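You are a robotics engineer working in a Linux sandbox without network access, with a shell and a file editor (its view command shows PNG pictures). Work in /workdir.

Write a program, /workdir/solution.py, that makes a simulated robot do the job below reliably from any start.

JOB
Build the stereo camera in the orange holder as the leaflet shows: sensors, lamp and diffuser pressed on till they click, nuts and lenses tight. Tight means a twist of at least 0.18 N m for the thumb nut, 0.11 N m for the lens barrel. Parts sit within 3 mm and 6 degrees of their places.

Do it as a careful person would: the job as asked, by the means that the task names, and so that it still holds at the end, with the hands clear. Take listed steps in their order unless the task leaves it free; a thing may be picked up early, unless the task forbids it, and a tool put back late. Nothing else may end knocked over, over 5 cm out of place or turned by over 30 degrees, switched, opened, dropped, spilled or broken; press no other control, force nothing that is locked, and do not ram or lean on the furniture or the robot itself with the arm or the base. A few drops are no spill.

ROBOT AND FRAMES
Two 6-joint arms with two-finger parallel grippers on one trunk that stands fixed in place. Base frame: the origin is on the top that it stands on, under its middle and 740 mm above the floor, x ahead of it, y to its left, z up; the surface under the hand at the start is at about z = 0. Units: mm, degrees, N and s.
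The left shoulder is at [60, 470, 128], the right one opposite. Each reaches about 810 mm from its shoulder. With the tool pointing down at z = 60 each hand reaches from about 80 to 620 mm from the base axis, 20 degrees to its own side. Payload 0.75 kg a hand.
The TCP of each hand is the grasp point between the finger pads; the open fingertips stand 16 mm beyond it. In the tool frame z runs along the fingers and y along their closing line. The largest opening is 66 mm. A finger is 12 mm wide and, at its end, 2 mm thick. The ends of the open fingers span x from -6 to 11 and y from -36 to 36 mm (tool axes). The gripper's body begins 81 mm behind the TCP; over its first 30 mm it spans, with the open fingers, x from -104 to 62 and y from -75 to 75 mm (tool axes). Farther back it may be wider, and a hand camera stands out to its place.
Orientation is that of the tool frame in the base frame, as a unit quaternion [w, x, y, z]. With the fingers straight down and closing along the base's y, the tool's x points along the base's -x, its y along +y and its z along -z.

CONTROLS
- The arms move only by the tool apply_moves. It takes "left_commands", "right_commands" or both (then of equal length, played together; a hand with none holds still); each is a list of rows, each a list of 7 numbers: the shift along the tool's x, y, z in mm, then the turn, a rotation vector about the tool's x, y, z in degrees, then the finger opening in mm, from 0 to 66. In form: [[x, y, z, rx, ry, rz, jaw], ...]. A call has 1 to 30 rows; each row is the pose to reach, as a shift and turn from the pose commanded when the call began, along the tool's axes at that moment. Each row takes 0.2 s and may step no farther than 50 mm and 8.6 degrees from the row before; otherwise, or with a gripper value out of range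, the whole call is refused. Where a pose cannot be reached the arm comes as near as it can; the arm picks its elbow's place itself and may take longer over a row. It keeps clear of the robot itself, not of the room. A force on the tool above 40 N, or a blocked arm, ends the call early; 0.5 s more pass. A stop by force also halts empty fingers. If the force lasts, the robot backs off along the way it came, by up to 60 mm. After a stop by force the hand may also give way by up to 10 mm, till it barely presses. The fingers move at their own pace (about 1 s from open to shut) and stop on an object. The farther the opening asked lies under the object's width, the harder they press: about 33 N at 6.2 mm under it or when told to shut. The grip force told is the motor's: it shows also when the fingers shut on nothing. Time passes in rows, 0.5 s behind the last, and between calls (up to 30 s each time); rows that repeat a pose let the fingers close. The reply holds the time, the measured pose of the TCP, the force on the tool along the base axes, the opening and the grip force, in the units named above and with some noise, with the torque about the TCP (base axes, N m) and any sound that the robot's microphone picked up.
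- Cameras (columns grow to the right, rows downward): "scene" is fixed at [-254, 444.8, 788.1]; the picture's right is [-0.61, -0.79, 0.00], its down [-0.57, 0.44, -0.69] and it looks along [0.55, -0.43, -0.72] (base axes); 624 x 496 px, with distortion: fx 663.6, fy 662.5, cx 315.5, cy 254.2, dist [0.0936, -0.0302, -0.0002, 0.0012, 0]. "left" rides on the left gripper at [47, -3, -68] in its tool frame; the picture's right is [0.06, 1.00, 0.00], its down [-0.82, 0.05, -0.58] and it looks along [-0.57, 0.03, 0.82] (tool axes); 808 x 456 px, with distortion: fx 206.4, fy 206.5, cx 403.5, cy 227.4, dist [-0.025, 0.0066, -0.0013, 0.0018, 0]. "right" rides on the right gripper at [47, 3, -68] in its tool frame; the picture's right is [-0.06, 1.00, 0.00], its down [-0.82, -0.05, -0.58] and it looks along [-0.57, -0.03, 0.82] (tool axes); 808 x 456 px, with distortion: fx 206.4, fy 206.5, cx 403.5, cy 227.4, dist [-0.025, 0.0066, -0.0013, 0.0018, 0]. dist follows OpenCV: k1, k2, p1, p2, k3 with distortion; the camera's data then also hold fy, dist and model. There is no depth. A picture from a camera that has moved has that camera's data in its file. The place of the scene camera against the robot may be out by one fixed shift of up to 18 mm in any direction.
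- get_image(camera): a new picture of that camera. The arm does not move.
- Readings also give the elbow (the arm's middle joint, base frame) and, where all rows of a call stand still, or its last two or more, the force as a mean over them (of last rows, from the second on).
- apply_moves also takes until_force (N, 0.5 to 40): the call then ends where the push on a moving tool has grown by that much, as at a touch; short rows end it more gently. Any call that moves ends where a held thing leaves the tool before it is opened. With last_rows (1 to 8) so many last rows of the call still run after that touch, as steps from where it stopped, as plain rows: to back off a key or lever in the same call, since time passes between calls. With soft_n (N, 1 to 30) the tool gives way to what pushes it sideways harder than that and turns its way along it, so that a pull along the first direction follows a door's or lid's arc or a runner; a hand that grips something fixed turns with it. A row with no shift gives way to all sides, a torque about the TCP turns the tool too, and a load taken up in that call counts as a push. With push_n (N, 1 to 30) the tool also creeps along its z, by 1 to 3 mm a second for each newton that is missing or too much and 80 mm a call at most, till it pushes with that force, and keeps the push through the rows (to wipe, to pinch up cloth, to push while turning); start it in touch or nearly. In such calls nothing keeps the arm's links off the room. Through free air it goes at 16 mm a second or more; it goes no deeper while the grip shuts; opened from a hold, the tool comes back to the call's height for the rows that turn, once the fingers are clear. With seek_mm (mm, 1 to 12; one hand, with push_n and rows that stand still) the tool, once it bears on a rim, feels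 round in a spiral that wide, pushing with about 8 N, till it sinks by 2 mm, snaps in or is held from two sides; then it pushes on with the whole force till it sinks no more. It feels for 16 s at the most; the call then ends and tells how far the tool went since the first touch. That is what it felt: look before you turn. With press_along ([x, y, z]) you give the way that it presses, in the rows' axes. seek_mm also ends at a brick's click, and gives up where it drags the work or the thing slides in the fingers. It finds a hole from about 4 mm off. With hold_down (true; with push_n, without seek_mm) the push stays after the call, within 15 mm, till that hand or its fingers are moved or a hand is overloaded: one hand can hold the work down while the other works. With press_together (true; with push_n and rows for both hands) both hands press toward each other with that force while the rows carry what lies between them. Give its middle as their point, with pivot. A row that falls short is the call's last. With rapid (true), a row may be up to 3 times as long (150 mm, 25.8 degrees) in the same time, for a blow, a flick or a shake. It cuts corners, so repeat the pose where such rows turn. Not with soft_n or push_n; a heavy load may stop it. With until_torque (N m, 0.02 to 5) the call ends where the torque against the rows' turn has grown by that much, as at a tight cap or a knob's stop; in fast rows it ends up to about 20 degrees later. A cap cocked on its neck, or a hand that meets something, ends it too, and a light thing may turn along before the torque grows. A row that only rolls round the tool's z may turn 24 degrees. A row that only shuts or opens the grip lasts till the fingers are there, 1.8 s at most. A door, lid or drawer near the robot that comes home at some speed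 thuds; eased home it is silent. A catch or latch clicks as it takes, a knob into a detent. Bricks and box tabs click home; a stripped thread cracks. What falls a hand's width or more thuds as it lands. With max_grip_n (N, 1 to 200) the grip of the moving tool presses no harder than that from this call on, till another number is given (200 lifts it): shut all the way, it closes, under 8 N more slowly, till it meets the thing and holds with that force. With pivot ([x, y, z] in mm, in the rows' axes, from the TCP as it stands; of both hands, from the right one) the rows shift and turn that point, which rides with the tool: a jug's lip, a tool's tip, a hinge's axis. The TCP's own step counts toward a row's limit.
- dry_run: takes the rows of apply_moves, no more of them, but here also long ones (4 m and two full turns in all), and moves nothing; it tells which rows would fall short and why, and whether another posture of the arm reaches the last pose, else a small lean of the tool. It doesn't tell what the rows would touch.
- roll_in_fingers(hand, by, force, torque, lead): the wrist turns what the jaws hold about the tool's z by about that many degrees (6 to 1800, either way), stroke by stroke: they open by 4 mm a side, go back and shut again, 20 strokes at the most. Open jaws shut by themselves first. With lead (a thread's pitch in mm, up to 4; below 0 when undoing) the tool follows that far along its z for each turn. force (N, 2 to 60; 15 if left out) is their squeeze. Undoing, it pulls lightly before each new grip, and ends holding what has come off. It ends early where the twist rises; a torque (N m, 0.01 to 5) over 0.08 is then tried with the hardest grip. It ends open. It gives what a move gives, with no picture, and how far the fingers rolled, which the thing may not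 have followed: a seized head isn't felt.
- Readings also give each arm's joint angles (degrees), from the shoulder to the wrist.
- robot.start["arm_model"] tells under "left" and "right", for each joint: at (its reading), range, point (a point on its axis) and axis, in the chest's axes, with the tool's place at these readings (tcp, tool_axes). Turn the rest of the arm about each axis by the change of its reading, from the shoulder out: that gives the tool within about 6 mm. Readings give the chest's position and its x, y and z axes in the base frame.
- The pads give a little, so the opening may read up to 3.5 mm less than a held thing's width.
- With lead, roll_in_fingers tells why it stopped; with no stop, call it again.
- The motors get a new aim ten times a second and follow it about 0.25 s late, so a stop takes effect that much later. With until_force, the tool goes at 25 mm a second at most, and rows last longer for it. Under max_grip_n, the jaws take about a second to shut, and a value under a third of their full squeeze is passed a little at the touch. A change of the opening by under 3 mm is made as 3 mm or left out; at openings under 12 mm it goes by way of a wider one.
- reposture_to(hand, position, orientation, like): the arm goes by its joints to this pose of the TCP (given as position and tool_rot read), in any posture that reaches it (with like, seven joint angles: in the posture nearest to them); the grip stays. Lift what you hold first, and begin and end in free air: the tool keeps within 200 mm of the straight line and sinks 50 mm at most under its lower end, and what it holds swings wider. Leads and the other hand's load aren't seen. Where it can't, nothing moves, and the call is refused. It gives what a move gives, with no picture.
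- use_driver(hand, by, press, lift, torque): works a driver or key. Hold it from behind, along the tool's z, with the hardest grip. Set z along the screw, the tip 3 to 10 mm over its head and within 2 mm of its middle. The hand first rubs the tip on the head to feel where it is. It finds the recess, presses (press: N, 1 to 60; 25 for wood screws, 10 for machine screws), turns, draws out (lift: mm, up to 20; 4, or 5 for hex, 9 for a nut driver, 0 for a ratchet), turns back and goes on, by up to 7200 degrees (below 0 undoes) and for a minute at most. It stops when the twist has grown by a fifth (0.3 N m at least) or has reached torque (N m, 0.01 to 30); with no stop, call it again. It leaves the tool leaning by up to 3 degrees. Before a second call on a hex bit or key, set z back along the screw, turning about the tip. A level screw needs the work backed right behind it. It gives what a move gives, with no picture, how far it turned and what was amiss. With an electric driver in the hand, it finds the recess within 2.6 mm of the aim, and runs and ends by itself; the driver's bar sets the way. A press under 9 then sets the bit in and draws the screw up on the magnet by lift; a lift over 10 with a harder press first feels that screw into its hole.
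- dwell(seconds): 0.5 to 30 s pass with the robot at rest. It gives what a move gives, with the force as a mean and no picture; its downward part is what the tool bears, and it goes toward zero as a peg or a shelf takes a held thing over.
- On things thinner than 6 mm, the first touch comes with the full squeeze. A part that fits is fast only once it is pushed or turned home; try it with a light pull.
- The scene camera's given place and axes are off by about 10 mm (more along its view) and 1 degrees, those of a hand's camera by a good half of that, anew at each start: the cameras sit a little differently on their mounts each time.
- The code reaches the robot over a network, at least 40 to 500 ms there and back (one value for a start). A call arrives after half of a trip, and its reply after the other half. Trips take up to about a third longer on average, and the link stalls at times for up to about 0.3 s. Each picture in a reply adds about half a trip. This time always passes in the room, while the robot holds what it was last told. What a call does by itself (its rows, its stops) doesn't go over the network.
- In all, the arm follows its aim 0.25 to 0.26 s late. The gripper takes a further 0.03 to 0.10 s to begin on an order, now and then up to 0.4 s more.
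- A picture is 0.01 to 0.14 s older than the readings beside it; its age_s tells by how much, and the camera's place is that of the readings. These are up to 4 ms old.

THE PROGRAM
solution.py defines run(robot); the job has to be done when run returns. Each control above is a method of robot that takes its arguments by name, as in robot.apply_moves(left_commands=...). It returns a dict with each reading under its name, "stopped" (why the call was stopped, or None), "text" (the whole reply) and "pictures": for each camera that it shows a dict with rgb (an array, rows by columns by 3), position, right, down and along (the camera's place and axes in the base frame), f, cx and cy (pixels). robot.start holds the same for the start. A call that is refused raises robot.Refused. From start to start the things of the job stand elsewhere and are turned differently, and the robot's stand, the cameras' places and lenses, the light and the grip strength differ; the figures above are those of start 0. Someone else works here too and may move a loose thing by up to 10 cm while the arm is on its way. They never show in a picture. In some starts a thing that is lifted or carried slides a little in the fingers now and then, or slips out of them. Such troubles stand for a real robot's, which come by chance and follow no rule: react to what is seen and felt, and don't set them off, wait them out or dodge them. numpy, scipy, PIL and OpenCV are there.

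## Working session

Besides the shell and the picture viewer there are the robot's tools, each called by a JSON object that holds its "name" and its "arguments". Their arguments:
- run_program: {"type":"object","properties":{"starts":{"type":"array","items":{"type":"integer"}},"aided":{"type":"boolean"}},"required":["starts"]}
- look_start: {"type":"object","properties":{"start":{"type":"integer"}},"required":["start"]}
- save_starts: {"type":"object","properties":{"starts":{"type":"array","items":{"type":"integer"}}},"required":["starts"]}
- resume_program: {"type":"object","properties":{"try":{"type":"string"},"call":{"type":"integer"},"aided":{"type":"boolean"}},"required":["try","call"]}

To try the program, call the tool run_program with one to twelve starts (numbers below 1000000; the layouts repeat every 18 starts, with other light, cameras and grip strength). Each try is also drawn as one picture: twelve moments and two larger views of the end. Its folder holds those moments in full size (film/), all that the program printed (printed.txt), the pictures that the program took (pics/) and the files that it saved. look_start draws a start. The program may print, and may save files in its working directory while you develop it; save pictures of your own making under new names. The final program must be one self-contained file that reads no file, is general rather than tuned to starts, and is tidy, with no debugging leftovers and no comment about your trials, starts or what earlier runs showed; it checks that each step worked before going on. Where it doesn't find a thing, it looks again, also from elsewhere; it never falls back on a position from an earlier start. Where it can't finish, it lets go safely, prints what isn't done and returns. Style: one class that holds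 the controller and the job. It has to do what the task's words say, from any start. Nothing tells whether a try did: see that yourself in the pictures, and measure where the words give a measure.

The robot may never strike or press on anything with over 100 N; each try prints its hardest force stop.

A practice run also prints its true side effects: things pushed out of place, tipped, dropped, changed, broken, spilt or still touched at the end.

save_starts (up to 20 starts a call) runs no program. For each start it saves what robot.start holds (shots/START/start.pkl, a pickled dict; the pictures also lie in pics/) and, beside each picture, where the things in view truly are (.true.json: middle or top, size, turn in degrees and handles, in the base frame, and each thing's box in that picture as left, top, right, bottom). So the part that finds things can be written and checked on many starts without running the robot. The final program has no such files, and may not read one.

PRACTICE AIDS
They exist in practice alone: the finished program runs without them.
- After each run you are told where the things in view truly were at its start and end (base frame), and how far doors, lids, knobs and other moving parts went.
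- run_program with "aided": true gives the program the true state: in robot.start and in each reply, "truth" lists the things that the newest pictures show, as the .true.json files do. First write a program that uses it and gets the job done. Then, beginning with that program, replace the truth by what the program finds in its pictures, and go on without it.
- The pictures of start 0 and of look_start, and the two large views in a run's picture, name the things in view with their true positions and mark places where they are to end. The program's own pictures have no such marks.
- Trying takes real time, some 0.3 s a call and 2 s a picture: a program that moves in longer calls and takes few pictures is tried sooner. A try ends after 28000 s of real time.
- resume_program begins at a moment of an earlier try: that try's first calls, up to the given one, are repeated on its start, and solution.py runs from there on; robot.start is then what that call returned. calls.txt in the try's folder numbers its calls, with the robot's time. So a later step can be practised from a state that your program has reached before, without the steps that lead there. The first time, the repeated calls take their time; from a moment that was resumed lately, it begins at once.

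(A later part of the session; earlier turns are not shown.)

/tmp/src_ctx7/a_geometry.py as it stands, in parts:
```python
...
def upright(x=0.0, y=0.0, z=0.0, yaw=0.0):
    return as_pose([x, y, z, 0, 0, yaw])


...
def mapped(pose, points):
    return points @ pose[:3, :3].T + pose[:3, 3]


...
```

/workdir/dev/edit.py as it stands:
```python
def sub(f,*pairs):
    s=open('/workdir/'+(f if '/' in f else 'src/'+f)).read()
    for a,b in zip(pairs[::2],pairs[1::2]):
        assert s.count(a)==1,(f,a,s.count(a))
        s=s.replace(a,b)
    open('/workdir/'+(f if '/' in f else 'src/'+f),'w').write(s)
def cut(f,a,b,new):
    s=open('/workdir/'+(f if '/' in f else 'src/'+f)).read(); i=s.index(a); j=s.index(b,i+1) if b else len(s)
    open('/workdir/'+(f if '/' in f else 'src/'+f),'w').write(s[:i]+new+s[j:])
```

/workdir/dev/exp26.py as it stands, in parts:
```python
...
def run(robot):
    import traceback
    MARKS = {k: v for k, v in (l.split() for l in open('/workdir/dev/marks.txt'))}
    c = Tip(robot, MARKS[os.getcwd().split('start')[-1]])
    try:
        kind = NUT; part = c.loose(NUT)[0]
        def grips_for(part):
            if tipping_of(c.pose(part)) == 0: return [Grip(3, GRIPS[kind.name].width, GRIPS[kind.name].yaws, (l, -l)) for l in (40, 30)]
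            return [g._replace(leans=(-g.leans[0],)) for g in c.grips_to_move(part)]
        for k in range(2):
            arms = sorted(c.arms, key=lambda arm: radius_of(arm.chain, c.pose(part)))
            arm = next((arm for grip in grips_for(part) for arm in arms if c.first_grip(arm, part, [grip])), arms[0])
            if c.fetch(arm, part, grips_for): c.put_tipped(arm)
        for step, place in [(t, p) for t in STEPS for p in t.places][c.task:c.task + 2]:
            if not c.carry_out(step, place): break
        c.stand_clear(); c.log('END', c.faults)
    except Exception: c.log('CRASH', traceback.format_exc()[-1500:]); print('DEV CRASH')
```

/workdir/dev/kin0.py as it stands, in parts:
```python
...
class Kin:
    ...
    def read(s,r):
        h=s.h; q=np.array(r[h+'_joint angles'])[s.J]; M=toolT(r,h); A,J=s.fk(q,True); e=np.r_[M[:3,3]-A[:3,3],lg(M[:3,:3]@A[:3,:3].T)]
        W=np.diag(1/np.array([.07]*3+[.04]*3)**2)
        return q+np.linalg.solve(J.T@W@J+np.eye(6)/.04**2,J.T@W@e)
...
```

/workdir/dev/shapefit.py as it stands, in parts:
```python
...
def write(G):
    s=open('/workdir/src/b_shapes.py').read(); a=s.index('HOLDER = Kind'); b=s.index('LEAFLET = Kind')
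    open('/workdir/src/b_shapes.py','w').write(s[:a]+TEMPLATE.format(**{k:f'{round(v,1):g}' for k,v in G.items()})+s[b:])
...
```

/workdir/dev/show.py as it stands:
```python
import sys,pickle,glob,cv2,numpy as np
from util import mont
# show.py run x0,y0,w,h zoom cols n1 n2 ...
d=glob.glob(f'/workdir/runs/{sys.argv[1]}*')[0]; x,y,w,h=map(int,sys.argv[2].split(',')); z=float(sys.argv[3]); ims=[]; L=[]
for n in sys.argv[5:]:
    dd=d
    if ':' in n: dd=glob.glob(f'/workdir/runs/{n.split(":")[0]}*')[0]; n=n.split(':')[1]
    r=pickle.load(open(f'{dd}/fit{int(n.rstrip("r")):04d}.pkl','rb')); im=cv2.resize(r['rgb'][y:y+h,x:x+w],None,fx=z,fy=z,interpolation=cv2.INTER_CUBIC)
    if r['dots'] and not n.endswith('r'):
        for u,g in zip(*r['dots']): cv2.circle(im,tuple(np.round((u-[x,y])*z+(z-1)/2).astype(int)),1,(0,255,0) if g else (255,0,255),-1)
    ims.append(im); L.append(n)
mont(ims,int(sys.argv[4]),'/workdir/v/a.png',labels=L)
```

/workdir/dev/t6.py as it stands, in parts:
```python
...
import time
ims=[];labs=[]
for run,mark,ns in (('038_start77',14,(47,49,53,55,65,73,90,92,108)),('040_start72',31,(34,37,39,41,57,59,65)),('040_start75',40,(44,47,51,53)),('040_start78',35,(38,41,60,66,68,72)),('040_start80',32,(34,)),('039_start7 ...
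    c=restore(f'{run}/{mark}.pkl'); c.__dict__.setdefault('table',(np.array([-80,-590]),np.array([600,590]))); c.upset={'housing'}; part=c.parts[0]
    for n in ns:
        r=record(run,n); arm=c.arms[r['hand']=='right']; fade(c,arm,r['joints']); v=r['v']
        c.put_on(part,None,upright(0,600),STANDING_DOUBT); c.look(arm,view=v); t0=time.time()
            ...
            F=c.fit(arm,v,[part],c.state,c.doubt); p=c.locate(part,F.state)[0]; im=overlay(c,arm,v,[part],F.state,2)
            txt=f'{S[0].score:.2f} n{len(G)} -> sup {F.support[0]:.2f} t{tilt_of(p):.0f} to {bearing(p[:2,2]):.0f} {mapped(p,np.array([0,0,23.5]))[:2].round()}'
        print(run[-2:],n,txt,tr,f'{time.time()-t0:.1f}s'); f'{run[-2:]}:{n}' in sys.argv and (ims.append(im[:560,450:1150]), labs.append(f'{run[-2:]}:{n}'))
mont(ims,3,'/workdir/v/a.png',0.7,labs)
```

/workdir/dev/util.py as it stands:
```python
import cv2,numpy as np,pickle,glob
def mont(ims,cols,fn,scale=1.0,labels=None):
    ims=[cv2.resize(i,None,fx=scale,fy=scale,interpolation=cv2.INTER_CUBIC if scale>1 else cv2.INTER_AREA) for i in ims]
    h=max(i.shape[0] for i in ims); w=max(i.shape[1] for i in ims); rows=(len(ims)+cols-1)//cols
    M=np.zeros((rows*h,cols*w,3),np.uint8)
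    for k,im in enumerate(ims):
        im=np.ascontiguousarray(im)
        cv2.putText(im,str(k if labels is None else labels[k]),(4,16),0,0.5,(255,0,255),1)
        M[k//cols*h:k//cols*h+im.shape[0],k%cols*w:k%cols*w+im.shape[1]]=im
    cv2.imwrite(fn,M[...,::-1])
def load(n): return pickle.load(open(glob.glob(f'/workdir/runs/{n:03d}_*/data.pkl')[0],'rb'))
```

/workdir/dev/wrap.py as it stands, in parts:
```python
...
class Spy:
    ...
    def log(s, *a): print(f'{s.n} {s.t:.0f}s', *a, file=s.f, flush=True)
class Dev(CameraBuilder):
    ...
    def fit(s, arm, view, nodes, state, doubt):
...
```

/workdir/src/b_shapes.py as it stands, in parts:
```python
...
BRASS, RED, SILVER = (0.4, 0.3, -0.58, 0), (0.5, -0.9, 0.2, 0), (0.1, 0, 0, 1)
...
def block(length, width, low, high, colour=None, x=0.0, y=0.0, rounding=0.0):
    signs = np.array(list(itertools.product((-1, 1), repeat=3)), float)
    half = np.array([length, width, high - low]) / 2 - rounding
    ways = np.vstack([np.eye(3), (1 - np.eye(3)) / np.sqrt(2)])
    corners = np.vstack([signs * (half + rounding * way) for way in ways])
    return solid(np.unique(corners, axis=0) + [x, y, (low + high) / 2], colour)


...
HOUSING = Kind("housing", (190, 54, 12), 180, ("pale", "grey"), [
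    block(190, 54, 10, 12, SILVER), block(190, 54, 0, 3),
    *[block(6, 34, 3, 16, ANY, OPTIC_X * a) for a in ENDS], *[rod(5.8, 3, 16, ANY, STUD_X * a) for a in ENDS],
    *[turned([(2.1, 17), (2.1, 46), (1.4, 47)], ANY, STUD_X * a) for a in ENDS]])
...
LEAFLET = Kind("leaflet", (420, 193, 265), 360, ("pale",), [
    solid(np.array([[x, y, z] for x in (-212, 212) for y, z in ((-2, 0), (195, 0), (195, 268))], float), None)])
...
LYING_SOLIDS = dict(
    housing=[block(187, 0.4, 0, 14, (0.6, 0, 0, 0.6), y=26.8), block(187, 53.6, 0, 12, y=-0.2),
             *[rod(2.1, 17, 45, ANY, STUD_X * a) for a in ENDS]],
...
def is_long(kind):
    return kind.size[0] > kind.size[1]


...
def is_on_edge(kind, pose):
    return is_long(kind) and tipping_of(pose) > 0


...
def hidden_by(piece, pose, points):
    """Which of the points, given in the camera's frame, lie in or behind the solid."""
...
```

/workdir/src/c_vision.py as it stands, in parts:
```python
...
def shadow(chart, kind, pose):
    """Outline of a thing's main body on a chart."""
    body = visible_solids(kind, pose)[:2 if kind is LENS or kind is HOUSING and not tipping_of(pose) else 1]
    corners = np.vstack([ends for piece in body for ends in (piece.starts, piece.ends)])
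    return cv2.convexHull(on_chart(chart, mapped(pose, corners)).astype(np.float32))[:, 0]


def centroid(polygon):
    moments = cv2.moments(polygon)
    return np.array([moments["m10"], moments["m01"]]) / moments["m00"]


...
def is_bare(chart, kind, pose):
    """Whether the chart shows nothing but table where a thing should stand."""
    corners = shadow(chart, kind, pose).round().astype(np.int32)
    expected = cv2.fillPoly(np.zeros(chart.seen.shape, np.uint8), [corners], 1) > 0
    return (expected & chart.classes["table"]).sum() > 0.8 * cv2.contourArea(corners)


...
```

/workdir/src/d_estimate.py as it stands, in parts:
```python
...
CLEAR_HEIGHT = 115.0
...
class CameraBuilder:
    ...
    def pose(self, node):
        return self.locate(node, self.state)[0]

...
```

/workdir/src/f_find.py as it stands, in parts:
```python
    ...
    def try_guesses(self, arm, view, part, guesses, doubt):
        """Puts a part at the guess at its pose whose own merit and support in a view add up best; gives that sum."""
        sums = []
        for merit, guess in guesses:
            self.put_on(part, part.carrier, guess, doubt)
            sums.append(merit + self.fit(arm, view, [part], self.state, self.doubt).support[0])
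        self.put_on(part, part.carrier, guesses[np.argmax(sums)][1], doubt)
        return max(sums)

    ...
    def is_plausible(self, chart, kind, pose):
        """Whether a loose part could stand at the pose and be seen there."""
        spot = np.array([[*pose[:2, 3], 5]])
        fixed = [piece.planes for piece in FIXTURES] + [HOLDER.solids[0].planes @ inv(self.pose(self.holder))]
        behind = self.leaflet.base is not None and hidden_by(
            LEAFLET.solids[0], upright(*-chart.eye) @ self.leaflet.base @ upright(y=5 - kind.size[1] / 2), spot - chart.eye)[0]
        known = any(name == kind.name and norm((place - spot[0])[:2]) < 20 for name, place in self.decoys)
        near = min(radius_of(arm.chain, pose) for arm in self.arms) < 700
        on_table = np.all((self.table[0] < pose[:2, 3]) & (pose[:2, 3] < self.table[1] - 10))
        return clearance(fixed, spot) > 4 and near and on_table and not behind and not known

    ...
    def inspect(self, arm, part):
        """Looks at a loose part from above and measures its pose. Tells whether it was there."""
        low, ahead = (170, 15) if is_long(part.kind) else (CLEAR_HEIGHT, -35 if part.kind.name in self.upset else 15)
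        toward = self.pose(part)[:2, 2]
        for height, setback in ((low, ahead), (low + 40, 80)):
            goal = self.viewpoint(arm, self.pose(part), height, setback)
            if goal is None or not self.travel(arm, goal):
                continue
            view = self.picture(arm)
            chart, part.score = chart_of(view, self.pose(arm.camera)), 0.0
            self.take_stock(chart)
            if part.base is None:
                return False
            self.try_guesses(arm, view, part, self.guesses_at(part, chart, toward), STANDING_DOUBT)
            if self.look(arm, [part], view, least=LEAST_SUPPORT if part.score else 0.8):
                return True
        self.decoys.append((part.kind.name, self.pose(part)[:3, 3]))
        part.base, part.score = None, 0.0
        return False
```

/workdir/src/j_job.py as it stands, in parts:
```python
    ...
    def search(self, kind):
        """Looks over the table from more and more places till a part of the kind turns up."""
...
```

```bash
cd /workdir; cat > /tmp/e1.py <<'E'
import sys; sys.path.insert(0,'/workdir/dev')
from edit import *
sub('b_shapes.py','block(187, 0.4, 0, 14, (0.6, 0, 0, 0.6), y=26.8)','block(187, 0.4, 0, 14, SILVER, y=26.8)')
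sub('dev/t6.py',"for run,mark,ns in (","for run,mark,ns in (('041_start78',34,(37,40,57,59,63,67,73)),('041_start80',32,(56,60,64,68)),('041_start75',33,(55,57)),('041_start72',33,(60,62)),","{mapped(p,np.array([0,0,23.5]))[:2].round()}'","{mapped(p,np.array([0,0,23.5]))[:2].round()} bare {is_bare(ch,HOUSING,p)} {colour_share(ch,p):.2f}'","mont(ims","ims and mont(ims","ims=[];labs=[]","""ims=[];labs=[]
def colour_share(chart,pose):
    corners = shadow(chart, HOUSING, pose).round().astype(np.int32)
    expected = cv2.fillPoly(np.zeros(chart.seen.shape, np.uint8), [corners], 1) > 0
    return (expected & chart.classes["grey"]).sum()/max((expected&chart.seen).sum(),1)""")
E
python3 /tmp/e1.py; ./build.sh dev/wrap.py dev/exp27.py; cd dev; python3 t6.py
```

```text
78 37 0.88 n25 -> sup 0.88 t90 to -1 [198.   2.] bare False 0.94 [(90, [201.0, 4.0], 90.0)] 1.7s
78 40 0.90 n25 -> sup 0.81 t90 to -0 [199.   2.] bare False 0.97 [(90, [201.0, 4.0], 90.0)] 2.2s
78 57 0.86 n25 -> sup 0.37 t0 to -168 [487.  17.] bare False 0.60 [(118, [236.0, -30.0], 61.0)] 2.1s
78 59  [(118, [236.0, -30.0], 61.0)] 0.2s
78 63 0.86 n25 -> sup 0.62 t127 to -29 [231. -32.] bare False 0.86 [(118, [236.0, -30.0], 61.0)] 2.1s
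78 67 0.81 n25 -> sup 0.65 t127 to 150 [234. -34.] bare False 0.95 [(118, [236.0, -30.0], 61.0)] 1.8s
78 73 0.84 n25 -> sup 0.60 t90 to -29 [245. -42.] bare False 0.90 [(118, [236.0, -30.0], 61.0)] 1.5s
80 56 0.86 n25 -> sup 0.70 t127 to -1 [295. -53.] bare False 0.27 [(127, [248.0, -35.0], -119.0)] 1.3s
80 60 0.88 n25 -> sup 0.60 t127 to -1 [297. -51.] bare False 0.27 [(127, [248.0, -35.0], -119.0)] 1.4s
80 64 0.82 n25 -> sup 0.75 t127 to -30 [243. -38.] bare False 0.87 [(127, [248.0, -35.0], -119.0)] 1.5s
80 68 0.62 n25 -> sup 0.63 t127 to -30 [242. -37.] bare False 0.70 [(127, [248.0, -35.0], -119.0)] 2.0s
75 55 0.58 n25 -> sup 0.65 t127 to 121 [145.  81.] bare False 0.80 [(127, [143.0, 81.0], -149.0)] 1.7s
75 57 0.59 n25 -> sup 0.75 t127 to 121 [145.  81.] bare False 0.89 [(127, [143.0, 81.0], -149.0)] 1.9s
72 60 0.53 n25 -> sup 0.62 t127 to -30 [470.  -2.] bare False 0.85 [(90, [238.0, -34.0], 60.0)] 1.9s
72 62  [(90, [238.0, -34.0], 60.0)] 0.2s
77 47  [(127, [182.0, 18.0], -90.0)] 0.3s
77 49  [(127, [182.0, 18.0], -90.0)] 0.4s
77 53 0.65 n25 -> sup 0.51 t127 to 180 [186.  21.] bare False 0.85 [(127, [182.0, 18.0], -90.0)] 1.7s
77 55 0.70 n25 -> sup 0.87 t127 to -180 [185.  18.] bare False 0.95 [(127, [182.0, 18.0], -90.0)] 1.8s
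77 65 0.64 n25 -> sup 0.74 t127 to 180 [185.  21.] bare False 0.88 [(127, [182.0, 18.0], -90.0)] 2.1s
77 73 0.53 n25 -> sup 0.55 t127 to 180 [185.  21.] bare False 0.85 [(127, [182.0, 18.0], -90.0)] 1.4s
77 90 0.75 n25 -> sup 0.63 t127 to 180 [185.  19.] bare False 0.88 [(127, [182.0, 18.0], -90.0)] 2.0s
77 92 0.70 n25 -> sup 0.86 t127 to 180 [185.  20.] bare False 0.99 [(127, [182.0, 18.0], -90.0)] 1.5s
77 108 0.87 n25 -> sup 0.73 t127 to 180 [186.  21.] bare False 0.94 [(127, [182.0, 18.0], -90.0)] 1.3s
72 34 0.71 n25 -> sup 0.90 t90 to -30 [182.  20.] bare False 0.99 [(90, [182.0, 19.0], 60.0)] 1.2s
72 37 0.74 n25 -> sup 0.75 t90 to -30 [183.  20.] bare False 1.00 [(90, [182.0, 19.0], 60.0)] 1.3s
72 39 0.66 n25 -> sup 0.82 t90 to -30 [182.  21.] bare False 1.00 [(90, [182.0, 19.0], 60.0)] 0.9s
72 41  [(90, [182.0, 19.0], 60.0)] 0.2s
72 57 0.78 n25 -> sup 0.56 t127 to -30 [489.  32.] bare False 0.00 [(90, [182.0, 19.0], 60.0)] 1.0s
72 59  [(90, [182.0, 19.0], 60.0)] 0.2s
72 65 0.72 n25 -> sup 0.92 t90 to -30 [181.  21.] bare False 0.99 [(90, [182.0, 19.0], 60.0)] 1.0s
75 44 0.74 n25 -> sup 0.88 t90 to 150 [151.  36.] bare False 0.97 [(90, [151.0, 37.0], -120.0)] 1.0s
75 47 0.82 n25 -> sup 0.94 t90 to 150 [154.  38.] bare False 0.99 [(90, [151.0, 37.0], -120.0)] 1.2s
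75 51 0.78 n25 -> sup 0.80 t90 to 150 [154.  38.] bare False 0.99 [(90, [151.0, 37.0], -120.0)] 1.1s
75 53 0.69 n25 -> sup 0.83 t90 to 150 [152.  38.] bare False 0.99 [(90, [151.0, 37.0], -120.0)] 1.1s
78 38 0.90 n25 -> sup 0.85 t90 to -0 [197.   2.] bare False 0.93 [(90, [200.0, 5.0], 90.0)] 1.2s
78 41 0.87 n25 -> sup 0.86 t90 to -0 [197.   2.] bare False 0.96 [(90, [200.0, 5.0], 90.0)] 1.5s
78 60 0.85 n25 -> sup 0.49 t127 to -30 [231. -32.] bare False 0.98 [(116, [240.0, -31.0], 60.0)] 1.4s
78 66 0.78 n25 -> sup 0.78 t127 to 150 [239. -32.] bare False 0.97 [(116, [240.0, -31.0], 60.0)] 1.2s
78 68 0.82 n25 -> sup 0.65 t127 to 150 [238. -33.] bare False 0.97 [(116, [240.0, -31.0], 60.0)] 1.3s
78 72 0.74 n25 -> sup 0.64 t127 to 150 [238. -33.] bare False 0.98 [(116, [240.0, -31.0], 60.0)] 1.4s
80 34 0.79 n25 -> sup 0.85 t90 to -1 [199.   0.] bare False 0.97 [(90, [204.0, 2.0], -90.0)] 1.4s
72 32 0.97 n25 -> sup 0.56 t0 to -93 [184.  -5.] bare False 0.94 [(0, [180.0, -3.0], 176.0)] 1.6s
72 34 0.97 n25 -> sup 0.81 t0 to 156 [178.  -2.] bare False 0.99 [(0, [180.0, -3.0], 176.0)] 1.7s
72 49 0.94 n25 -> sup 0.84 t0 to -94 [180.  -1.] bare False 0.99 [(0, [182.0, -1.0], -120.0)] 1.9s
73 36 0.99 n25 -> sup 0.87 t0 to -97 [154. -18.] bare False 0.98 [(0, [150.0, -17.0], -93.0)] 1.7s
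```

```bash
cd /workdir/dev; sed -n '/^58 /,/^66 /p' ../runs/041_start72/log.txt | cut -c1-170; sed -n '/^54 /,/^63 /p' ../runs/041_start78/log.txt | cut -c1-170; python3 show.py 041_start72 104,0,600,456 0.8 3 60 62 041_start78:57 041_start78:59 041_start80:56 041_start80:60
```

```text
58 158s   fit r 0.94 d [ 1.1 -0.4 -0.2 -0.2  0.2  0.1] hold:0.96 hous:0.91
58 158s inspect r housing [215.2 -20.6  27.   81.   46.6  46.6] -> True 
58 158s SEEN housing 90 to -30 [215. -21.] sup 0.91 true [(90, [238.0, -34.0, 27.0], 60.0)]
59 162s travel r [200. -21. 170.] gap [ 1.7 -0.4 -0.7  0.   0.1 -0. ] -> True 
60 162s   fit r 0.54 d [-0.2 -0.3 -0.  -0.   0.  -0. ] hold:0.91 hous:0.40
61 166s travel r [379. -52. 210.] gap [ 1.1 -0.9  0.4 -0.   0.1 -0. ] -> True 
62 166s   fit r 0.74 d [ 0.1  0.2 -0.5 -0.   0.   0.1] hold:0.99 hous:0.41
62 166s inspect r housing None -> False 
62 166s SEEN not housing true [(90, [238.0, -34.0, 27.0], 60.0)]
62 166s bring_near  housing None -> None 
63 171s travel r [300. -90. 210.] gap [ 0.2  0.3  1.2  0.   0.  -0.2] -> True 
65 174s travel r [217. -16. 170.] gap [ 0.4  0.5  1.   0.1 -0.1 -0.1] -> True 
66 174s   fit r 0.96 d [-0.2 -0.   0.2 -0.   0.  -0. ] hold:0.97 hous:0.94
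54 155s put_down l -> None F[-2.  8. -2.] w49.0 g0.1
54 155s bring_near  housing [196.3  -8.4   0.    0.    0.   60. ] -> None 
55 161s travel l [230. 400. 190.] gap [-0.1 -1.1  1.5 -0.1 -0.  -0. ] -> True 
56 166s travel r [181.  -8. 170.] gap [-1.1 -2.  -0.2 -0.1  0.1 -0. ] -> True 
57 166s   fit r 0.54 d [-0.1  0.7 -0.3 -0.1  0.1 -0.1] hold:0.88 hous:0.37
58 172s travel r [360. -35. 210.] gap [-1.8  0.9  7.6  0.8 -0.4 -0. ] -> True 
59 172s   fit r 0.71 d [-0.8  0.2  0.7  0.   0.1 -0.1] hold:1.00 hous:0.35
59 172s inspect r housing None -> False 
59 172s SEEN not housing true [(118, [236.0, -30.0, 19.0], 61.0)]
60 178s travel r [300. -90. 210.] gap [-0.1  1.8 -0.3  0.1  0.  -0.1] -> True 
62 182s travel r [203. -23. 170.] gap [-0.3  2.3 -2.2  0.1  0.1  0.1] -> True 
63 182s   fit r 0.87 d [-0.2 -0.4 -0.  -0.1  0.1 -0.1] hold:0.99 hous:0.62
```

View /workdir/v/a.png

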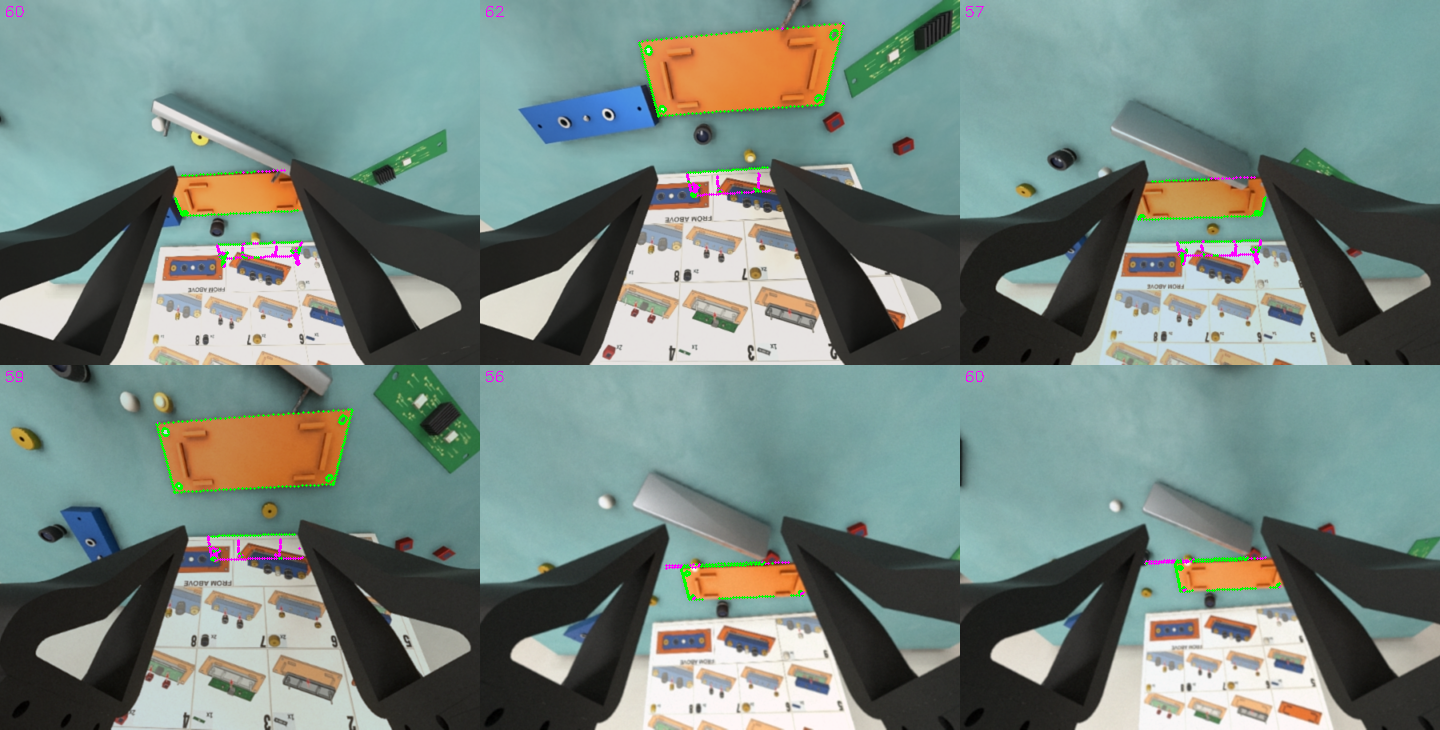

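```bash
cd /workdir; cat > /tmp/e1.py <<'E'
import sys; sys.path.insert(0,'/workdir/dev')
from edit import *
sub('f_find.py','''        behind = self.leaflet.base is not None and hidden_by(
            LEAFLET.solids[0], upright(*-chart.eye) @ self.leaflet.base @ upright(y=5 - kind.size[1] / 2), spot - chart.eye)[0]
''','''        backdrop = np.r_[centroid(shadow(chart, kind, pose)) + chart.corner, 5] if is_on_edge(kind, pose) else spot[0]
        behind = self.leaflet.base is not None and hidden_by(
            LEAFLET.solids[0], upright(*-chart.eye) @ self.leaflet.base @ upright(y=5 - kind.size[1] / 2),
            backdrop[None] - chart.eye)[0]
''','''        """Puts a part at the guess at its pose whose own merit and support in a view add up best; gives that sum."""
''','''        """Puts a part at the guess at its pose whose own merit and support in a view add up best; gives that sum.

        A fit that turns far from its guess has caught on something else.
        """
''','''            sums.append(merit + self.fit(arm, view, [part], self.state, self.doubt).support[0])
''','''            fit = self.fit(arm, view, [part], self.state, self.doubt)
            strayed = is_long(part.kind) and norm(fit.state[part.slot[3:]]) > 15
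            sums.append(merit + fit.support[0] * (not strayed))
''')
E
python3 /tmp/e1.py; ./build.sh dev/wrap.py dev/exp27.py; cd dev; python3 t6.py | head -24
```

```text
78 37 0.88 n25 -> sup 0.88 t90 to -1 [198.   2.] bare False 0.94 [(90, [201.0, 4.0], 90.0)] 1.2s
78 40 0.90 n25 -> sup 0.81 t90 to -0 [199.   2.] bare False 0.97 [(90, [201.0, 4.0], 90.0)] 1.3s
78 57 0.72 n25 -> sup 0.50 t127 to -29 [233. -32.] bare False 0.78 [(118, [236.0, -30.0], 61.0)] 1.4s
78 59  [(118, [236.0, -30.0], 61.0)] 0.2s
78 63 0.86 n25 -> sup 0.62 t127 to -29 [231. -32.] bare False 0.86 [(118, [236.0, -30.0], 61.0)] 2.3s
78 67 0.81 n25 -> sup 0.65 t127 to 150 [234. -34.] bare False 0.95 [(118, [236.0, -30.0], 61.0)] 1.8s
78 73 0.84 n25 -> sup 0.60 t90 to -29 [245. -42.] bare False 0.90 [(118, [236.0, -30.0], 61.0)] 1.9s
80 56 0.86 n25 -> sup 0.39 t127 to -33 [243. -40.] bare False 0.71 [(127, [248.0, -35.0], -119.0)] 1.7s
80 60 0.88 n25 -> sup 0.29 t0 to 108 [236. -36.] bare False 0.91 [(127, [248.0, -35.0], -119.0)] 1.8s
80 64 0.82 n25 -> sup 0.75 t127 to -30 [243. -38.] bare False 0.87 [(127, [248.0, -35.0], -119.0)] 1.8s
80 68 0.62 n25 -> sup 0.63 t127 to -30 [242. -37.] bare False 0.70 [(127, [248.0, -35.0], -119.0)] 1.8s
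75 55 0.58 n25 -> sup 0.65 t127 to 121 [145.  81.] bare False 0.80 [(127, [143.0, 81.0], -149.0)] 1.7s
75 57 0.59 n25 -> sup 0.75 t127 to 121 [145.  81.] bare False 0.89 [(127, [143.0, 81.0], -149.0)] 1.7s
72 60 0.50 n25 -> sup 0.90 t90 to -30 [236. -32.] bare False 0.94 [(90, [238.0, -34.0], 60.0)] 2.0s
72 62  [(90, [238.0, -34.0], 60.0)] 0.3s
77 47  [(127, [182.0, 18.0], -90.0)] 0.2s
77 49  [(127, [182.0, 18.0], -90.0)] 0.3s
77 53 0.65 n25 -> sup 0.51 t127 to 180 [186.  21.] bare False 0.85 [(127, [182.0, 18.0], -90.0)] 1.7s
77 55 0.70 n25 -> sup 0.87 t127 to -180 [185.  18.] bare False 0.95 [(127, [182.0, 18.0], -90.0)] 1.9s
77 65 0.64 n25 -> sup 0.74 t127 to 180 [185.  21.] bare False 0.88 [(127, [182.0, 18.0], -90.0)] 1.6s
77 73 0.53 n25 -> sup 0.55 t127 to 180 [185.  21.] bare False 0.85 [(127, [182.0, 18.0], -90.0)] 1.6s
77 90 0.75 n25 -> sup 0.63 t127 to 180 [185.  19.] bare False 0.88 [(127, [182.0, 18.0], -90.0)] 1.6s
77 92 0.70 n25 -> sup 0.86 t127 to 180 [185.  20.] bare False 0.99 [(127, [182.0, 18.0], -90.0)] 1.8s
77 108 0.87 n25 -> sup 0.73 t127 to 180 [186.  21.] bare False 0.94 [(127, [182.0, 18.0], -90.0)] 1.8s
```

```bash
cd /workdir; cat > /tmp/e1.py <<'E'
import sys; sys.path.insert(0,'/workdir/dev')
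from edit import *
sub('f_find.py','''        low, ahead = (170, 15) if is_long(part.kind) else (CLEAR_HEIGHT, -35 if part.kind.name in self.upset else 15)
        toward = self.pose(part)[:2, 2]
        for height, setback in ((low, ahead), (low + 40, 80)):
''','''        low, toward = 170 if is_long(part.kind) else CLEAR_HEIGHT, self.pose(part)[:2, 2]
        setbacks = (15, 80) if part.kind.name not in self.upset else (15, -47) if is_long(part.kind) else (-35, 80)
        for height, setback in zip((low, low + 40), setbacks):
''')
E
python3 /tmp/e1.py; ./build.sh dev/wrap.py dev/exp27.py
```

```text
(no output)
```

{"name": "run_program", "arguments": {"starts": [75,78,80,85,86], "aided": true}}

```text
start 75: the program ran to its end; ended at 81 s after 32 calls; force stops 0; side effects: none; picture: runs/042_start75/film.png
truly, at the start (base frame, mm): camera housing middle [200.0, 130.0, 24.0], turned 120.0 degrees; camera board middle [407.0, 347.0, 8.0], turned 76.0 degrees; camera cover middle [568.0, -343.0, 15.0], turned 161.0 degrees; image sensor middle [309.0, -12.0, 7.0], turned -111.0 degrees; thumb nut middle [195.0, -48.0, 6.0], turned 89.0 degrees; lens barrel middle [390.0, -172.0, 14.0], turned 3.0 degrees; image sensor middle [557.0, 274.0, 7.0], turned -71.0 degrees; thumb nut middle [332.0, -137.0, 6.0], turned -129.0 degrees; lens barrel middle [155.0, -314.0, 14.0], turned -89.0 degrees; fill lamp middle [315.0, -404.0, 11.0], turned 146.0 degrees; lamp diffuser middle [361.0, -287.0, 8.0], turned 33.0 degrees; camera leaflet middle [639.0, -20.0, 133.0], turned -90.0 degrees
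truly, at the end (base frame, mm): camera housing middle [200.0, 130.0, 24.0], turned 120.0 degrees; camera board middle [407.0, 347.0, 8.0], turned 76.0 degrees; camera cover middle [568.0, -343.0, 15.0], turned 161.0 degrees; image sensor middle [309.0, -12.0, 7.0], turned -111.0 degrees; thumb nut middle [195.0, -48.0, 6.0], turned 89.0 degrees; lens barrel middle [390.0, -172.0, 14.0], turned 3.0 degrees; image sensor middle [557.0, 274.0, 7.0], turned -71.0 degrees; thumb nut middle [332.0, -137.0, 6.0], turned -129.0 degrees; lens barrel middle [155.0, -314.0, 14.0], turned -89.0 degrees; fill lamp middle [315.0, -404.0, 11.0], turned 146.0 degrees; lamp diffuser middle [361.0, -287.0, 8.0], turned 33.0 degrees

start 78: the program ran to its end; ended at 329 s after 108 calls; force stops 0; side effects: none; picture: runs/042_start78/film.png
truly, at the start (base frame, mm): camera housing middle [96.0, 197.0, 24.0], turned 67.0 degrees; camera board middle [312.0, 215.0, 8.0], turned -123.0 degrees; camera cover middle [497.0, -325.0, 15.0], turned 175.0 degrees; image sensor middle [504.0, 268.0, 7.0], turned -157.0 degrees; thumb nut middle [423.0, 8.0, 6.0], turned -178.0 degrees; lens barrel middle [237.0, -223.0, 14.0], turned 4.0 degrees; image sensor middle [529.0, 357.0, 7.0], turned -120.0 degrees; thumb nut middle [300.0, -338.0, 6.0], turned -153.0 degrees; lens barrel middle [445.0, -398.0, 14.0], turned -80.0 degrees; fill lamp middle [275.0, -129.0, 11.0], turned 85.0 degrees; lamp diffuser middle [271.0, -172.0, 8.0], turned 3.0 degrees; camera leaflet middle [570.0, -8.0, 133.0], turned -91.0 degrees
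truly, at the end (base frame, mm): camera housing middle [202.0, -13.0, 24.0], turned 61.0 degrees; camera board middle [312.0, 215.0, 8.0], turned -123.0 degrees; camera cover middle [497.0, -325.0, 15.0], turned 175.0 degrees; thumb nut middle [423.0, 8.0, 6.0], turned -178.0 degrees; lens barrel middle [237.0, -223.0, 14.0], turned 4.0 degrees; image sensor middle [529.0, 357.0, 7.0], turned -120.0 degrees; thumb nut middle [300.0, -338.0, 6.0], turned -153.0 degrees; lens barrel middle [445.0, -398.0, 14.0], turned -80.0 degrees; fill lamp middle [275.0, -129.0, 11.0], turned 85.0 degrees; lamp diffuser middle [271.0, -172.0, 8.0], turned 3.0 degrees

start 80: the program ran to its end; ended at 208 s after 85 calls; force stops 0; side effects: none; picture: runs/042_start80/film.png
truly, at the start (base frame, mm): camera housing middle [186.0, 291.0, 24.0], turned -11.0 degrees; camera board middle [403.0, 432.0, 8.0], turned 8.0 degrees; camera cover middle [535.0, -363.0, 15.0], turned -63.0 degrees; image sensor middle [281.0, 202.0, 7.0], turned 30.0 degrees; thumb nut middle [437.0, -181.0, 6.0], turned -22.0 degrees; lens barrel middle [465.0, -23.0, 14.0], turned -139.0 degrees; image sensor middle [327.0, 70.0, 7.0], turned 141.0 degrees; thumb nut middle [333.0, -360.0, 6.0], turned 91.0 degrees; lens barrel middle [317.0, -157.0, 14.0], turned -80.0 degrees; fill lamp middle [335.0, -66.0, 11.0], turned 151.0 degrees; lamp diffuser middle [209.0, -177.0, 8.0], turned 106.0 degrees; camera leaflet middle [614.0, 7.0, 133.0], turned -86.0 degrees
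truly, at the end (base frame, mm): camera housing middle [196.0, -3.0, 24.0], turned -120.0 degrees; camera board middle [403.0, 432.0, 8.0], turned 8.0 degrees; camera cover middle [535.0, -363.0, 15.0], turned -63.0 degrees; image sensor middle [281.0, 202.0, 7.0], turned 30.0 degrees; thumb nut middle [437.0, -181.0, 6.0], turned -22.0 degrees; lens barrel middle [465.0, -23.0, 14.0], turned -139.0 degrees; image sensor middle [327.0, 70.0, 7.0], turned 141.0 degrees; thumb nut middle [333.0, -360.0, 6.0], turned 91.0 degrees; lens barrel middle [317.0, -157.0, 14.0], turned -80.0 degrees; fill lamp middle [335.0, -66.0, 11.0], turned 151.0 degrees; lamp diffuser middle [209.0, -177.0, 8.0], turned 106.0 degrees

start 85: the program ran to its end; ended at 214 s after 90 calls; force stops 0; side effects: none; picture: runs/042_start85/film.png
truly, at the start (base frame, mm): camera housing middle [477.0, 365.0, 24.0], turned 36.0 degrees; camera board middle [153.0, 69.0, 8.0], turned 40.0 degrees; camera cover middle [344.0, -206.0, 15.0], turned 83.0 degrees; image sensor middle [106.0, 276.0, 7.0], turned -146.0 degrees; thumb nut middle [407.0, -353.0, 6.0], turned -169.0 degrees; lens barrel middle [80.0, -120.0, 14.0], turned 66.0 degrees; image sensor middle [180.0, 188.0, 7.0], turned -175.0 degrees; thumb nut middle [357.0, 7.0, 6.0], turned -80.0 degrees; lens barrel middle [423.0, -265.0, 14.0], turned 3.0 degrees; fill lamp middle [201.0, -275.0, 11.0], turned 72.0 degrees; lamp diffuser middle [202.0, -101.0, 8.0], turned 82.0 degrees; camera leaflet middle [529.0, 33.0, 133.0], turned -94.0 degrees
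truly, at the end (base frame, mm): camera housing middle [195.0, -75.0, 24.0], turned 90.0 degrees; camera board middle [153.0, 69.0, 8.0], turned 40.0 degrees; camera cover middle [344.0, -206.0, 15.0], turned 83.0 degrees; image sensor middle [106.0, 276.0, 7.0], turned -146.0 degrees; thumb nut middle [407.0, -353.0, 6.0], turned -169.0 degrees; lens barrel middle [80.0, -120.0, 14.0], turned 66.0 degrees; image sensor middle [180.0, 188.0, 7.0], turned -175.0 degrees; thumb nut middle [357.0, 7.0, 6.0], turned -80.0 degrees; lens barrel middle [423.0, -265.0, 14.0], turned 3.0 degrees; fill lamp middle [201.0, -275.0, 11.0], turned 72.0 degrees; lamp diffuser middle [275.0, -120.0, 8.0], turned 130.0 degrees

start 86: the program ran to its end; ended at 221 s after 92 calls; force stops 0; side effects: none; picture: runs/042_start86/film.png
truly, at the start (base frame, mm): camera housing middle [45.0, 179.0, 24.0], turned -89.0 degrees; camera board middle [235.0, 359.0, 8.0], turned 16.0 degrees; camera cover middle [330.0, -23.0, 15.0], turned 97.0 degrees; image sensor middle [312.0, 108.0, 7.0], turned 134.0 degrees; thumb nut middle [268.0, -199.0, 6.0], turned -21.0 degrees; lens barrel middle [231.0, -475.0, 14.0], turned -95.0 degrees; image sensor middle [230.0, 189.0, 7.0], turned -45.0 degrees; thumb nut middle [178.0, -34.0, 6.0], turned -30.0 degrees; lens barrel middle [137.0, -355.0, 14.0], turned -50.0 degrees; fill lamp middle [131.0, -190.0, 11.0], turned -59.0 degrees; lamp diffuser middle [343.0, -228.0, 8.0], turned -33.0 degrees; camera leaflet middle [489.0, -20.0, 133.0], turned -90.0 degrees
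truly, at the end (base frame, mm): camera housing middle [149.0, 93.0, 24.0], turned 90.0 degrees; camera board middle [235.0, 359.0, 8.0], turned 16.0 degrees; camera cover middle [330.0, -23.0, 15.0], turned 97.0 degrees; image sensor middle [312.0, 108.0, 7.0], turned 134.0 degrees; thumb nut middle [268.0, -199.0, 6.0], turned -21.0 degrees; lens barrel middle [231.0, -475.0, 14.0], turned -95.0 degrees; image sensor middle [232.0, 190.0, 7.0], turned -42.0 degrees; thumb nut middle [178.0, -34.0, 6.0], turned -30.0 degrees; lens barrel middle [137.0, -355.0, 14.0], turned -50.0 degrees; fill lamp middle [131.0, -190.0, 11.0], turned -59.0 degrees; lamp diffuser middle [343.0, -228.0, 8.0], turned -33.0 degrees
```

```bash
cd /workdir; for s in 75 78 80 85 86; do echo == $s; grep  "SEEN\|WRONG\|MARK\|pick\|put_down\|CRASH\|STANDS" runs/042_start$s/log.txt | cut -c1-120 | head -24; done; tail -22 runs/042_start75/log.txt | cut -c1-160
```

```text
== 75
17 44s SEEN housing 0 to -167 [202. 132.] sup 0.93 true [(0, [200.0, 130.0, 24.0], 120.0)]
19 50s pick l housing [201.9 131.7   0.   -0.   -0.  120.1] grip6/2 -> False F[-1. -6.  0.] w20.1 g0.0
21 54s SEEN housing 0 to -171 [202. 131.] sup 0.9 true [(0, [200.0, 130.0, 24.0], 120.0)]
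23 59s pick l housing [201.6 131.2   0.   -0.   -0.  120.2] grip6/2 -> False F[ 0.  1. -1.] w20.7 g0.0
25 63s SEEN housing 0 to -152 [201. 131.] sup 0.88 true [(0, [200.0, 130.0, 24.0], 120.0)]
27 68s pick l housing [201.5 131.1   0.   -0.   -0.  120.2] grip6/2 -> False F[-0. -5.  0.] w20.1 g0.1
== 78
17 50s SEEN housing 0 to 144 [ 93. 193.] sup 0.9 true [(0, [96.0, 197.0, 24.0], 67.0)]
24 68s pick l housing [-36.    9.   24.4 -32.7 -32.7 -85.6] grip6/2 -> True F[-1. -3. -2.] w5.2 g29.5
33 94s MARK dropped housing
36 105s SEEN housing 127 to 0 [235.   2.] sup 0.81 true [(90, [201.0, 4.0, 27.0], 89.0)]
39 118s SEEN housing 90 to -1 [175.   3.] sup 0.81 true [(90, [201.0, 4.0, 27.0], 89.0)]
44 133s pick l housing [ -3.3  22.9   6.    0.  127.3 127.3] grip12/1 -> True F[ 1. -4. -2.] w10.5 g29.8
49 145s WRONG way
53 156s put_down l -> None F[ 0. -2.  0.] w49.3 g0.0
58 172s SEEN housing 127 to 150 [253. -43.] sup 0.66 true [(116, [240.0, -31.0, 20.0], 61.0)]
60 178s SEEN housing 127 to 150 [254. -43.] sup 0.62 true [(116, [240.0, -31.0, 20.0], 61.0)]
66 195s pick r housing [  -2.9   21.8    6.     0.  -127.3 -127.3] grip12/1 -> True F[-2. -6. -4.] w10.1 g30.3
76 224s put_down r -> None F[-1. -2. -2.] w48.6 g0.1
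82 250s SEEN housing 127 to 150 [185.  -0.] sup 0.67 true [(127, [171.0, 13.0, 16.0], -120.0)]
84 255s SEEN housing 127 to 150 [185.   1.] sup 0.61 true [(127, [171.0, 13.0, 16.0], -120.0)]
90 271s pick r housing [ -3.2  24.7   6.    0.3 127.1 127.1] grip12/1 -> True F[ 0.  1. -3.] w10.1 g30.1
100 303s put_down r -> None F[-1. -5. -2.] w49.0 g0.1
103 314s SEEN housing 0 to -43 [200. -15.] sup 0.83 true [(0, [202.0, -13.0, 24.0], 61.0)]
103 314s STANDS after 3
== 80
17 42s SEEN housing 0 to -143 [180. 290.] sup 0.88 true [(0, [186.0, 291.0, 24.0], -11.0)]
22 56s pick l housing [-36.   13.5  19.9 -32.9  32.9  85.6] grip6/2 -> True F[ 2. -6. -3.] w5.4 g32.3
31 77s MARK dropped housing
33 80s SEEN housing 90 to 0 [178.   0.] sup 0.63 true [(90, [208.0, 2.0, 27.0], -90.0)]
35 84s SEEN housing 90 to 0 [179.   0.] sup 0.65 true [(90, [208.0, 2.0, 27.0], -90.0)]
45 111s pick l housing [ -3.6  22.1   6.    0.1 127.2 127.2] grip12/1 -> True F[-0.  4. -4.] w10.0 g32.8
50 121s WRONG way
54 131s put_down l -> None F[  4. -10.   2.] w49.0 g0.0
59 146s SEEN housing 127 to -31 [229. -25.] sup 0.58 true [(127, [251.0, -33.0, 16.0], -120.0)]
63 155s SEEN housing 127 to -31 [229. -26.] sup 0.71 true [(127, [251.0, -33.0, 16.0], -120.0)]
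69 169s pick r housing [  3.7  27.5   6.  -90.   -0.2   0.2] grip12/1 -> True F[-0. -0. -3.] w10.6 g32.8
78 188s put_down r -> None F[-0. -2. -2.] w49.3 g0.1
81 198s SEEN housing 0 to -118 [191.  -4.] sup 0.92 true [(0, [196.0, -3.0, 24.0], -120.0)]
81 198s STANDS after 2
== 85
17 41s SEEN housing 0 to 125 [482. 362.] sup 0.88 true [(0, [477.0, 365.0, 24.0], 36.0)]
24 58s pick l housing [-36.   13.6  19.7 -32.7  32.7  85.6] grip6/2 -> True F[ 1. -1. -2.] w5.5 g27.7
33 86s MARK dropped housing
35 91s SEEN housing 90 to 59 [269. 251.] sup 0.74 true [(90, [277.0, 271.0, 27.0], 149.0)]
37 94s SEEN housing 90 to 59 [269. 251.] sup 0.77 true [(90, [277.0, 271.0, 27.0], 149.0)]
45 113s pick l housing [ -3.2  21.5   6.    0.  127.3 127.3] grip12/1 -> True F[ 2. -2. -1.] w10.1 g28.4
50 126s WRONG way
54 134s put_down l -> None F[ 0. -0. -1.] w49.4 g0.0
59 150s SEEN housing 127 to 154 [239. -99.] sup 0.6 true [(116, [218.0, -90.0, 20.0], 64.0)]
61 153s SEEN housing 127 to 154 [ 237. -102.] sup 0.6 true [(116, [218.0, -90.0, 20.0], 64.0)]
67 168s pick r housing [ 237.  -102.1   29.4   74.2 -119.5  -59.6] grip12/1 -> False F[ 1.  0. -0.] w48.5 g0.0
69 170s SEEN housing 90 to -15 [211. -89.] sup 0.73 true [(90, [231.0, -93.0, 27.0], 76.0)]
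75 184s pick r housing [  3.   22.5   6.  -90.    0.1  -0.1] grip12/1 -> True F[ 1.  1. -2.] w10.1 g27.6
84 202s put_down r -> None F[3. 6. 1.] w49.2 g0.0
86 204s SEEN housing 0 to 170 [197. -77.] sup 0.73 true [(0, [195.0, -75.0, 24.0], 90.0)]
86 204s STANDS after 3
== 86
29 75s SEEN housing 0 to -53 [ 48. 176.] sup 0.85 true [(0, [45.0, 179.0, 24.0], -89.0)]
36 90s pick l housing [-36.  -13.5  19.7  32.7  32.7 -85.6] grip6/2 -> True F[ 1. -2. -3.] w5.5 g32.9
45 116s MARK dropped housing
48 124s SEEN housing 90 to 0 [145.  89.] sup 0.86 true [(90, [165.0, 92.0, 27.0], 90.0)]
50 128s SEEN housing 90 to 0 [144.  90.] sup 0.91 true [(90, [165.0, 92.0, 27.0], 90.0)]
57 148s pick l housing [  3.1  23.3   6.  -90.    0.   -0. ] grip12/1 -> True F[ 1. -2. -3.] w10.4 g33.2
62 156s WRONG way
66 165s put_down l -> None F[ 1. -3. -0.] w49.3 g0.2
70 173s SEEN housing 127 to 180 [228.  88.] sup 0.77 true [(110, [210.0, 91.0, 22.0], 90.0)]
72 177s SEEN housing 90 to 0 [198.  86.] sup 0.67 true [(110, [210.0, 91.0, 22.0], 90.0)]
78 190s pick l housing [  1.   22.4   6.  -90.    0.   -0. ] grip12/1 -> True F[ 0.  1. -2.] w10.4 g32.9
86 206s put_down l -> None F[ 2. -5. -1.] w49.3 g0.1
88 210s SEEN housing 0 to 147 [151.  90.] sup 0.92 true [(0, [149.0, 93.0, 24.0], 90.0)]
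88 210s STANDS after 2
17 44s inspect l housing [201.9 131.7   0.   -0.   -0.  120.1] -> True 
17 44s SEEN housing 0 to -167 [202. 132.] sup 0.93 true [(0, [200.0, 130.0, 24.0], 120.0)]
18 50s travel l [213.  96.  48.] gap [ 0.4  1.   0.4  0.  -0.2 -0.1] -> True 
19 50s   fit l 0.52 d [-1.3 -1.4 -1.3 -0.4 -0.   0.2] hous:0.52
19 50s pick l housing [201.9 131.7   0.   -0.   -0.  120.1] grip6/2 -> False F[-1. -6.  0.] w20.1 g0.0
20 54s travel l [189. 124. 170.] gap [ 0.2 -0.2 -0.7 -0.1  0.1  0. ] -> True 
21 54s   fit l 0.91 d [-0.1 -0.3  0.  -0.1 -0.   0. ] hold:0.94 hous:0.90
21 54s inspect l housing [201.6 131.2   0.   -0.   -0.  120.2] -> True 
21 54s SEEN housing 0 to -171 [202. 131.] sup 0.9 true [(0, [200.0, 130.0, 24.0], 120.0)]
22 59s travel l [212.  96.  48.] gap [ 0.5 -0.2  1.2  0.1 -0.1 -0.1] -> True 
23 59s   fit l 0.53 d [-0.9 -1.  -0.8 -0.3 -0.1  0.2] hous:0.53
23 59s pick l housing [201.6 131.2   0.   -0.   -0.  120.2] grip6/2 -> False F[ 0.  1. -1.] w20.7 g0.0
24 63s travel l [189. 124. 170.] gap [ 0.3  0.1 -0.8  0.3  0.   0.1] -> True 
25 63s   fit l 0.89 d [-0.  -0.  -0.  -0.   0.1  0. ] hold:0.94 hous:0.88
25 63s inspect l housing [201.5 131.1   0.   -0.   -0.  120.2] -> True 
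25 63s SEEN housing 0 to -152 [201. 131.] sup 0.88 true [(0, [200.0, 130.0, 24.0], 120.0)]
26 68s travel l [212.  96.  48.] gap [ 0.7  0.7  0.7  0.1 -0.2 -0. ] -> True 
27 68s   fit l 0.52 d [-1.2 -1.2 -0.9 -0.3 -0.1  0.1] hous:0.52
27 68s pick l housing [201.5 131.1   0.   -0.   -0.  120.2] grip6/2 -> False F[-0. -5.  0.] w20.1 g0.1
30 78s travel l [230. 400. 190.] gap [-0.5 -0.6  0.7 -0.1 -0.   0.1] -> True 
32 80s travel r [ 230. -400.  190.] gap [-0.2 -0.1 -0.6 -0.1  0.1 -0.1] -> True 
32 80s END
```

```bash
cd /workdir; cat > dev/pickstats.py <<'E'
import glob,re,collections,numpy as np,sys
S=collections.defaultdict(list)
for f in sorted(glob.glob('/workdir/runs/0[3-9]*/log.txt')):
    L=open(f).read().split('\n'); last=None
    for i,l in enumerate(L):
        if ' fit ' in l or 'LOOSEfit' in l: last=l
        m=re.search(r' pick . (\w+) .*grip(\S+) -> (\w+)',l)
        if m and last:
            q=re.findall(m[1][:4]+r':([\d.]+)',last)
            if q: S[m[1],m[2]].append((float(q[-1]),m[3],f.split('/')[-2][1:]+':'+last.split()[0]))
for k,v in sorted(S.items()):
    a=np.array([x[0] for x in v]); print(k,len(v),np.percentile(a,[10,50]).round(2),[(x[0],x[1][0],x[2].replace('_start','/')) for x in sorted(v)[:7] if x[0]<0.68])
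E
python3 dev/pickstats.py
```

```text
('board', '24/1') 21 [0.76 0.84] [(0.64, 'T', '38/75:62')]
('board', '24/9') 2 [0.8  0.82] []
('cover', '16/2') 11 [0.8  0.99] []
('cover', '54/1') 26 [0.91 0.95] []
('cover', '54/9') 13 [0.88 0.92] []
('diffuser', '18/1') 24 [0.78 1.  ] [(0.61, 'T', '38/83:533')]
('diffuser', '18/2') 6 [0.98 1.  ] []
('diffuser', '18/9') 9 [0.97 1.  ] []
('housing', '12/1') 30 [0.24 0.48] [(0.02, 'F', '41/80:62'), (0.14, 'F', '41/80:66'), (0.23, 'F', '41/75:84'), (0.24, 'F', '41/75:60'), (0.24, 'F', '41/75:66'), (0.24, 'F', '41/75:72'), (0.24, 'F', '41/75:78')]
('housing', '54/1') 29 [0.72 0.8 ] [(0.59, 'T', '33/9:19'), (0.67, 'T', '38/77:36')]
('housing', '54/9') 3 [0.71 0.84] []
('housing', '6/2') 17 [0.53 0.65] [(0.52, 'F', '42/75:19'), (0.52, 'F', '42/75:27'), (0.53, 'F', '40/75:23'), (0.53, 'F', '42/75:23'), (0.54, 'F', '40/75:19'), (0.56, 'T', '41/75:19'), (0.57, 'T', '40/75:27')]
('housing', '6/9') 5 [0.72 0.84] [(0.66, 'T', '33/70:23')]
('lamp', '17.5/1') 23 [0.75 0.98] [(0.3, 'F', '34/2:69'), (0.46, 'F', '38/83:496')]
('lamp', '17.5/2') 4 [0.92 0.96] []
('lamp', '17.5/9') 20 [0.12 0.86] [(0.11, 'F', '38/79:475'), (0.12, 'F', '38/79:459'), (0.12, 'F', '38/79:471'), (0.12, 'F', '38/79:479'), (0.12, 'F', '38/79:487'), (0.14, 'F', '38/79:463'), (0.14, 'F', '38/79:467')]
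('lens', '27/1') 46 [0.8  0.89] [(0.56, 'T', '33/9:363'), (0.56, 'T', '35/9:168'), (0.61, 'T', '35/9:204')]
('lens', '27/2') 5 [0.89 0.94] []
('lens', '27/9') 20 [0.81 0.92] []
('nut', '24.5/1') 58 [0.82 0.93] [(0.43, 'F', '34/9:146'), (0.6, 'T', '35/3:124')]
('nut', '24.5/2') 9 [0.78 0.93] []
('nut', '24.5/9') 10 [0.8  0.92] [(0.09, 'F', '38/79:242')]
('sensor', '21.5/1') 59 [0.83 1.  ] [(0.57, 'T', '35/13:94'), (0.62, 'T', '35/13:77')]
('sensor', '21.5/2') 7 [0.98 1.  ] []
('sensor', '21.5/9') 8 [0.96 1.  ] []
```

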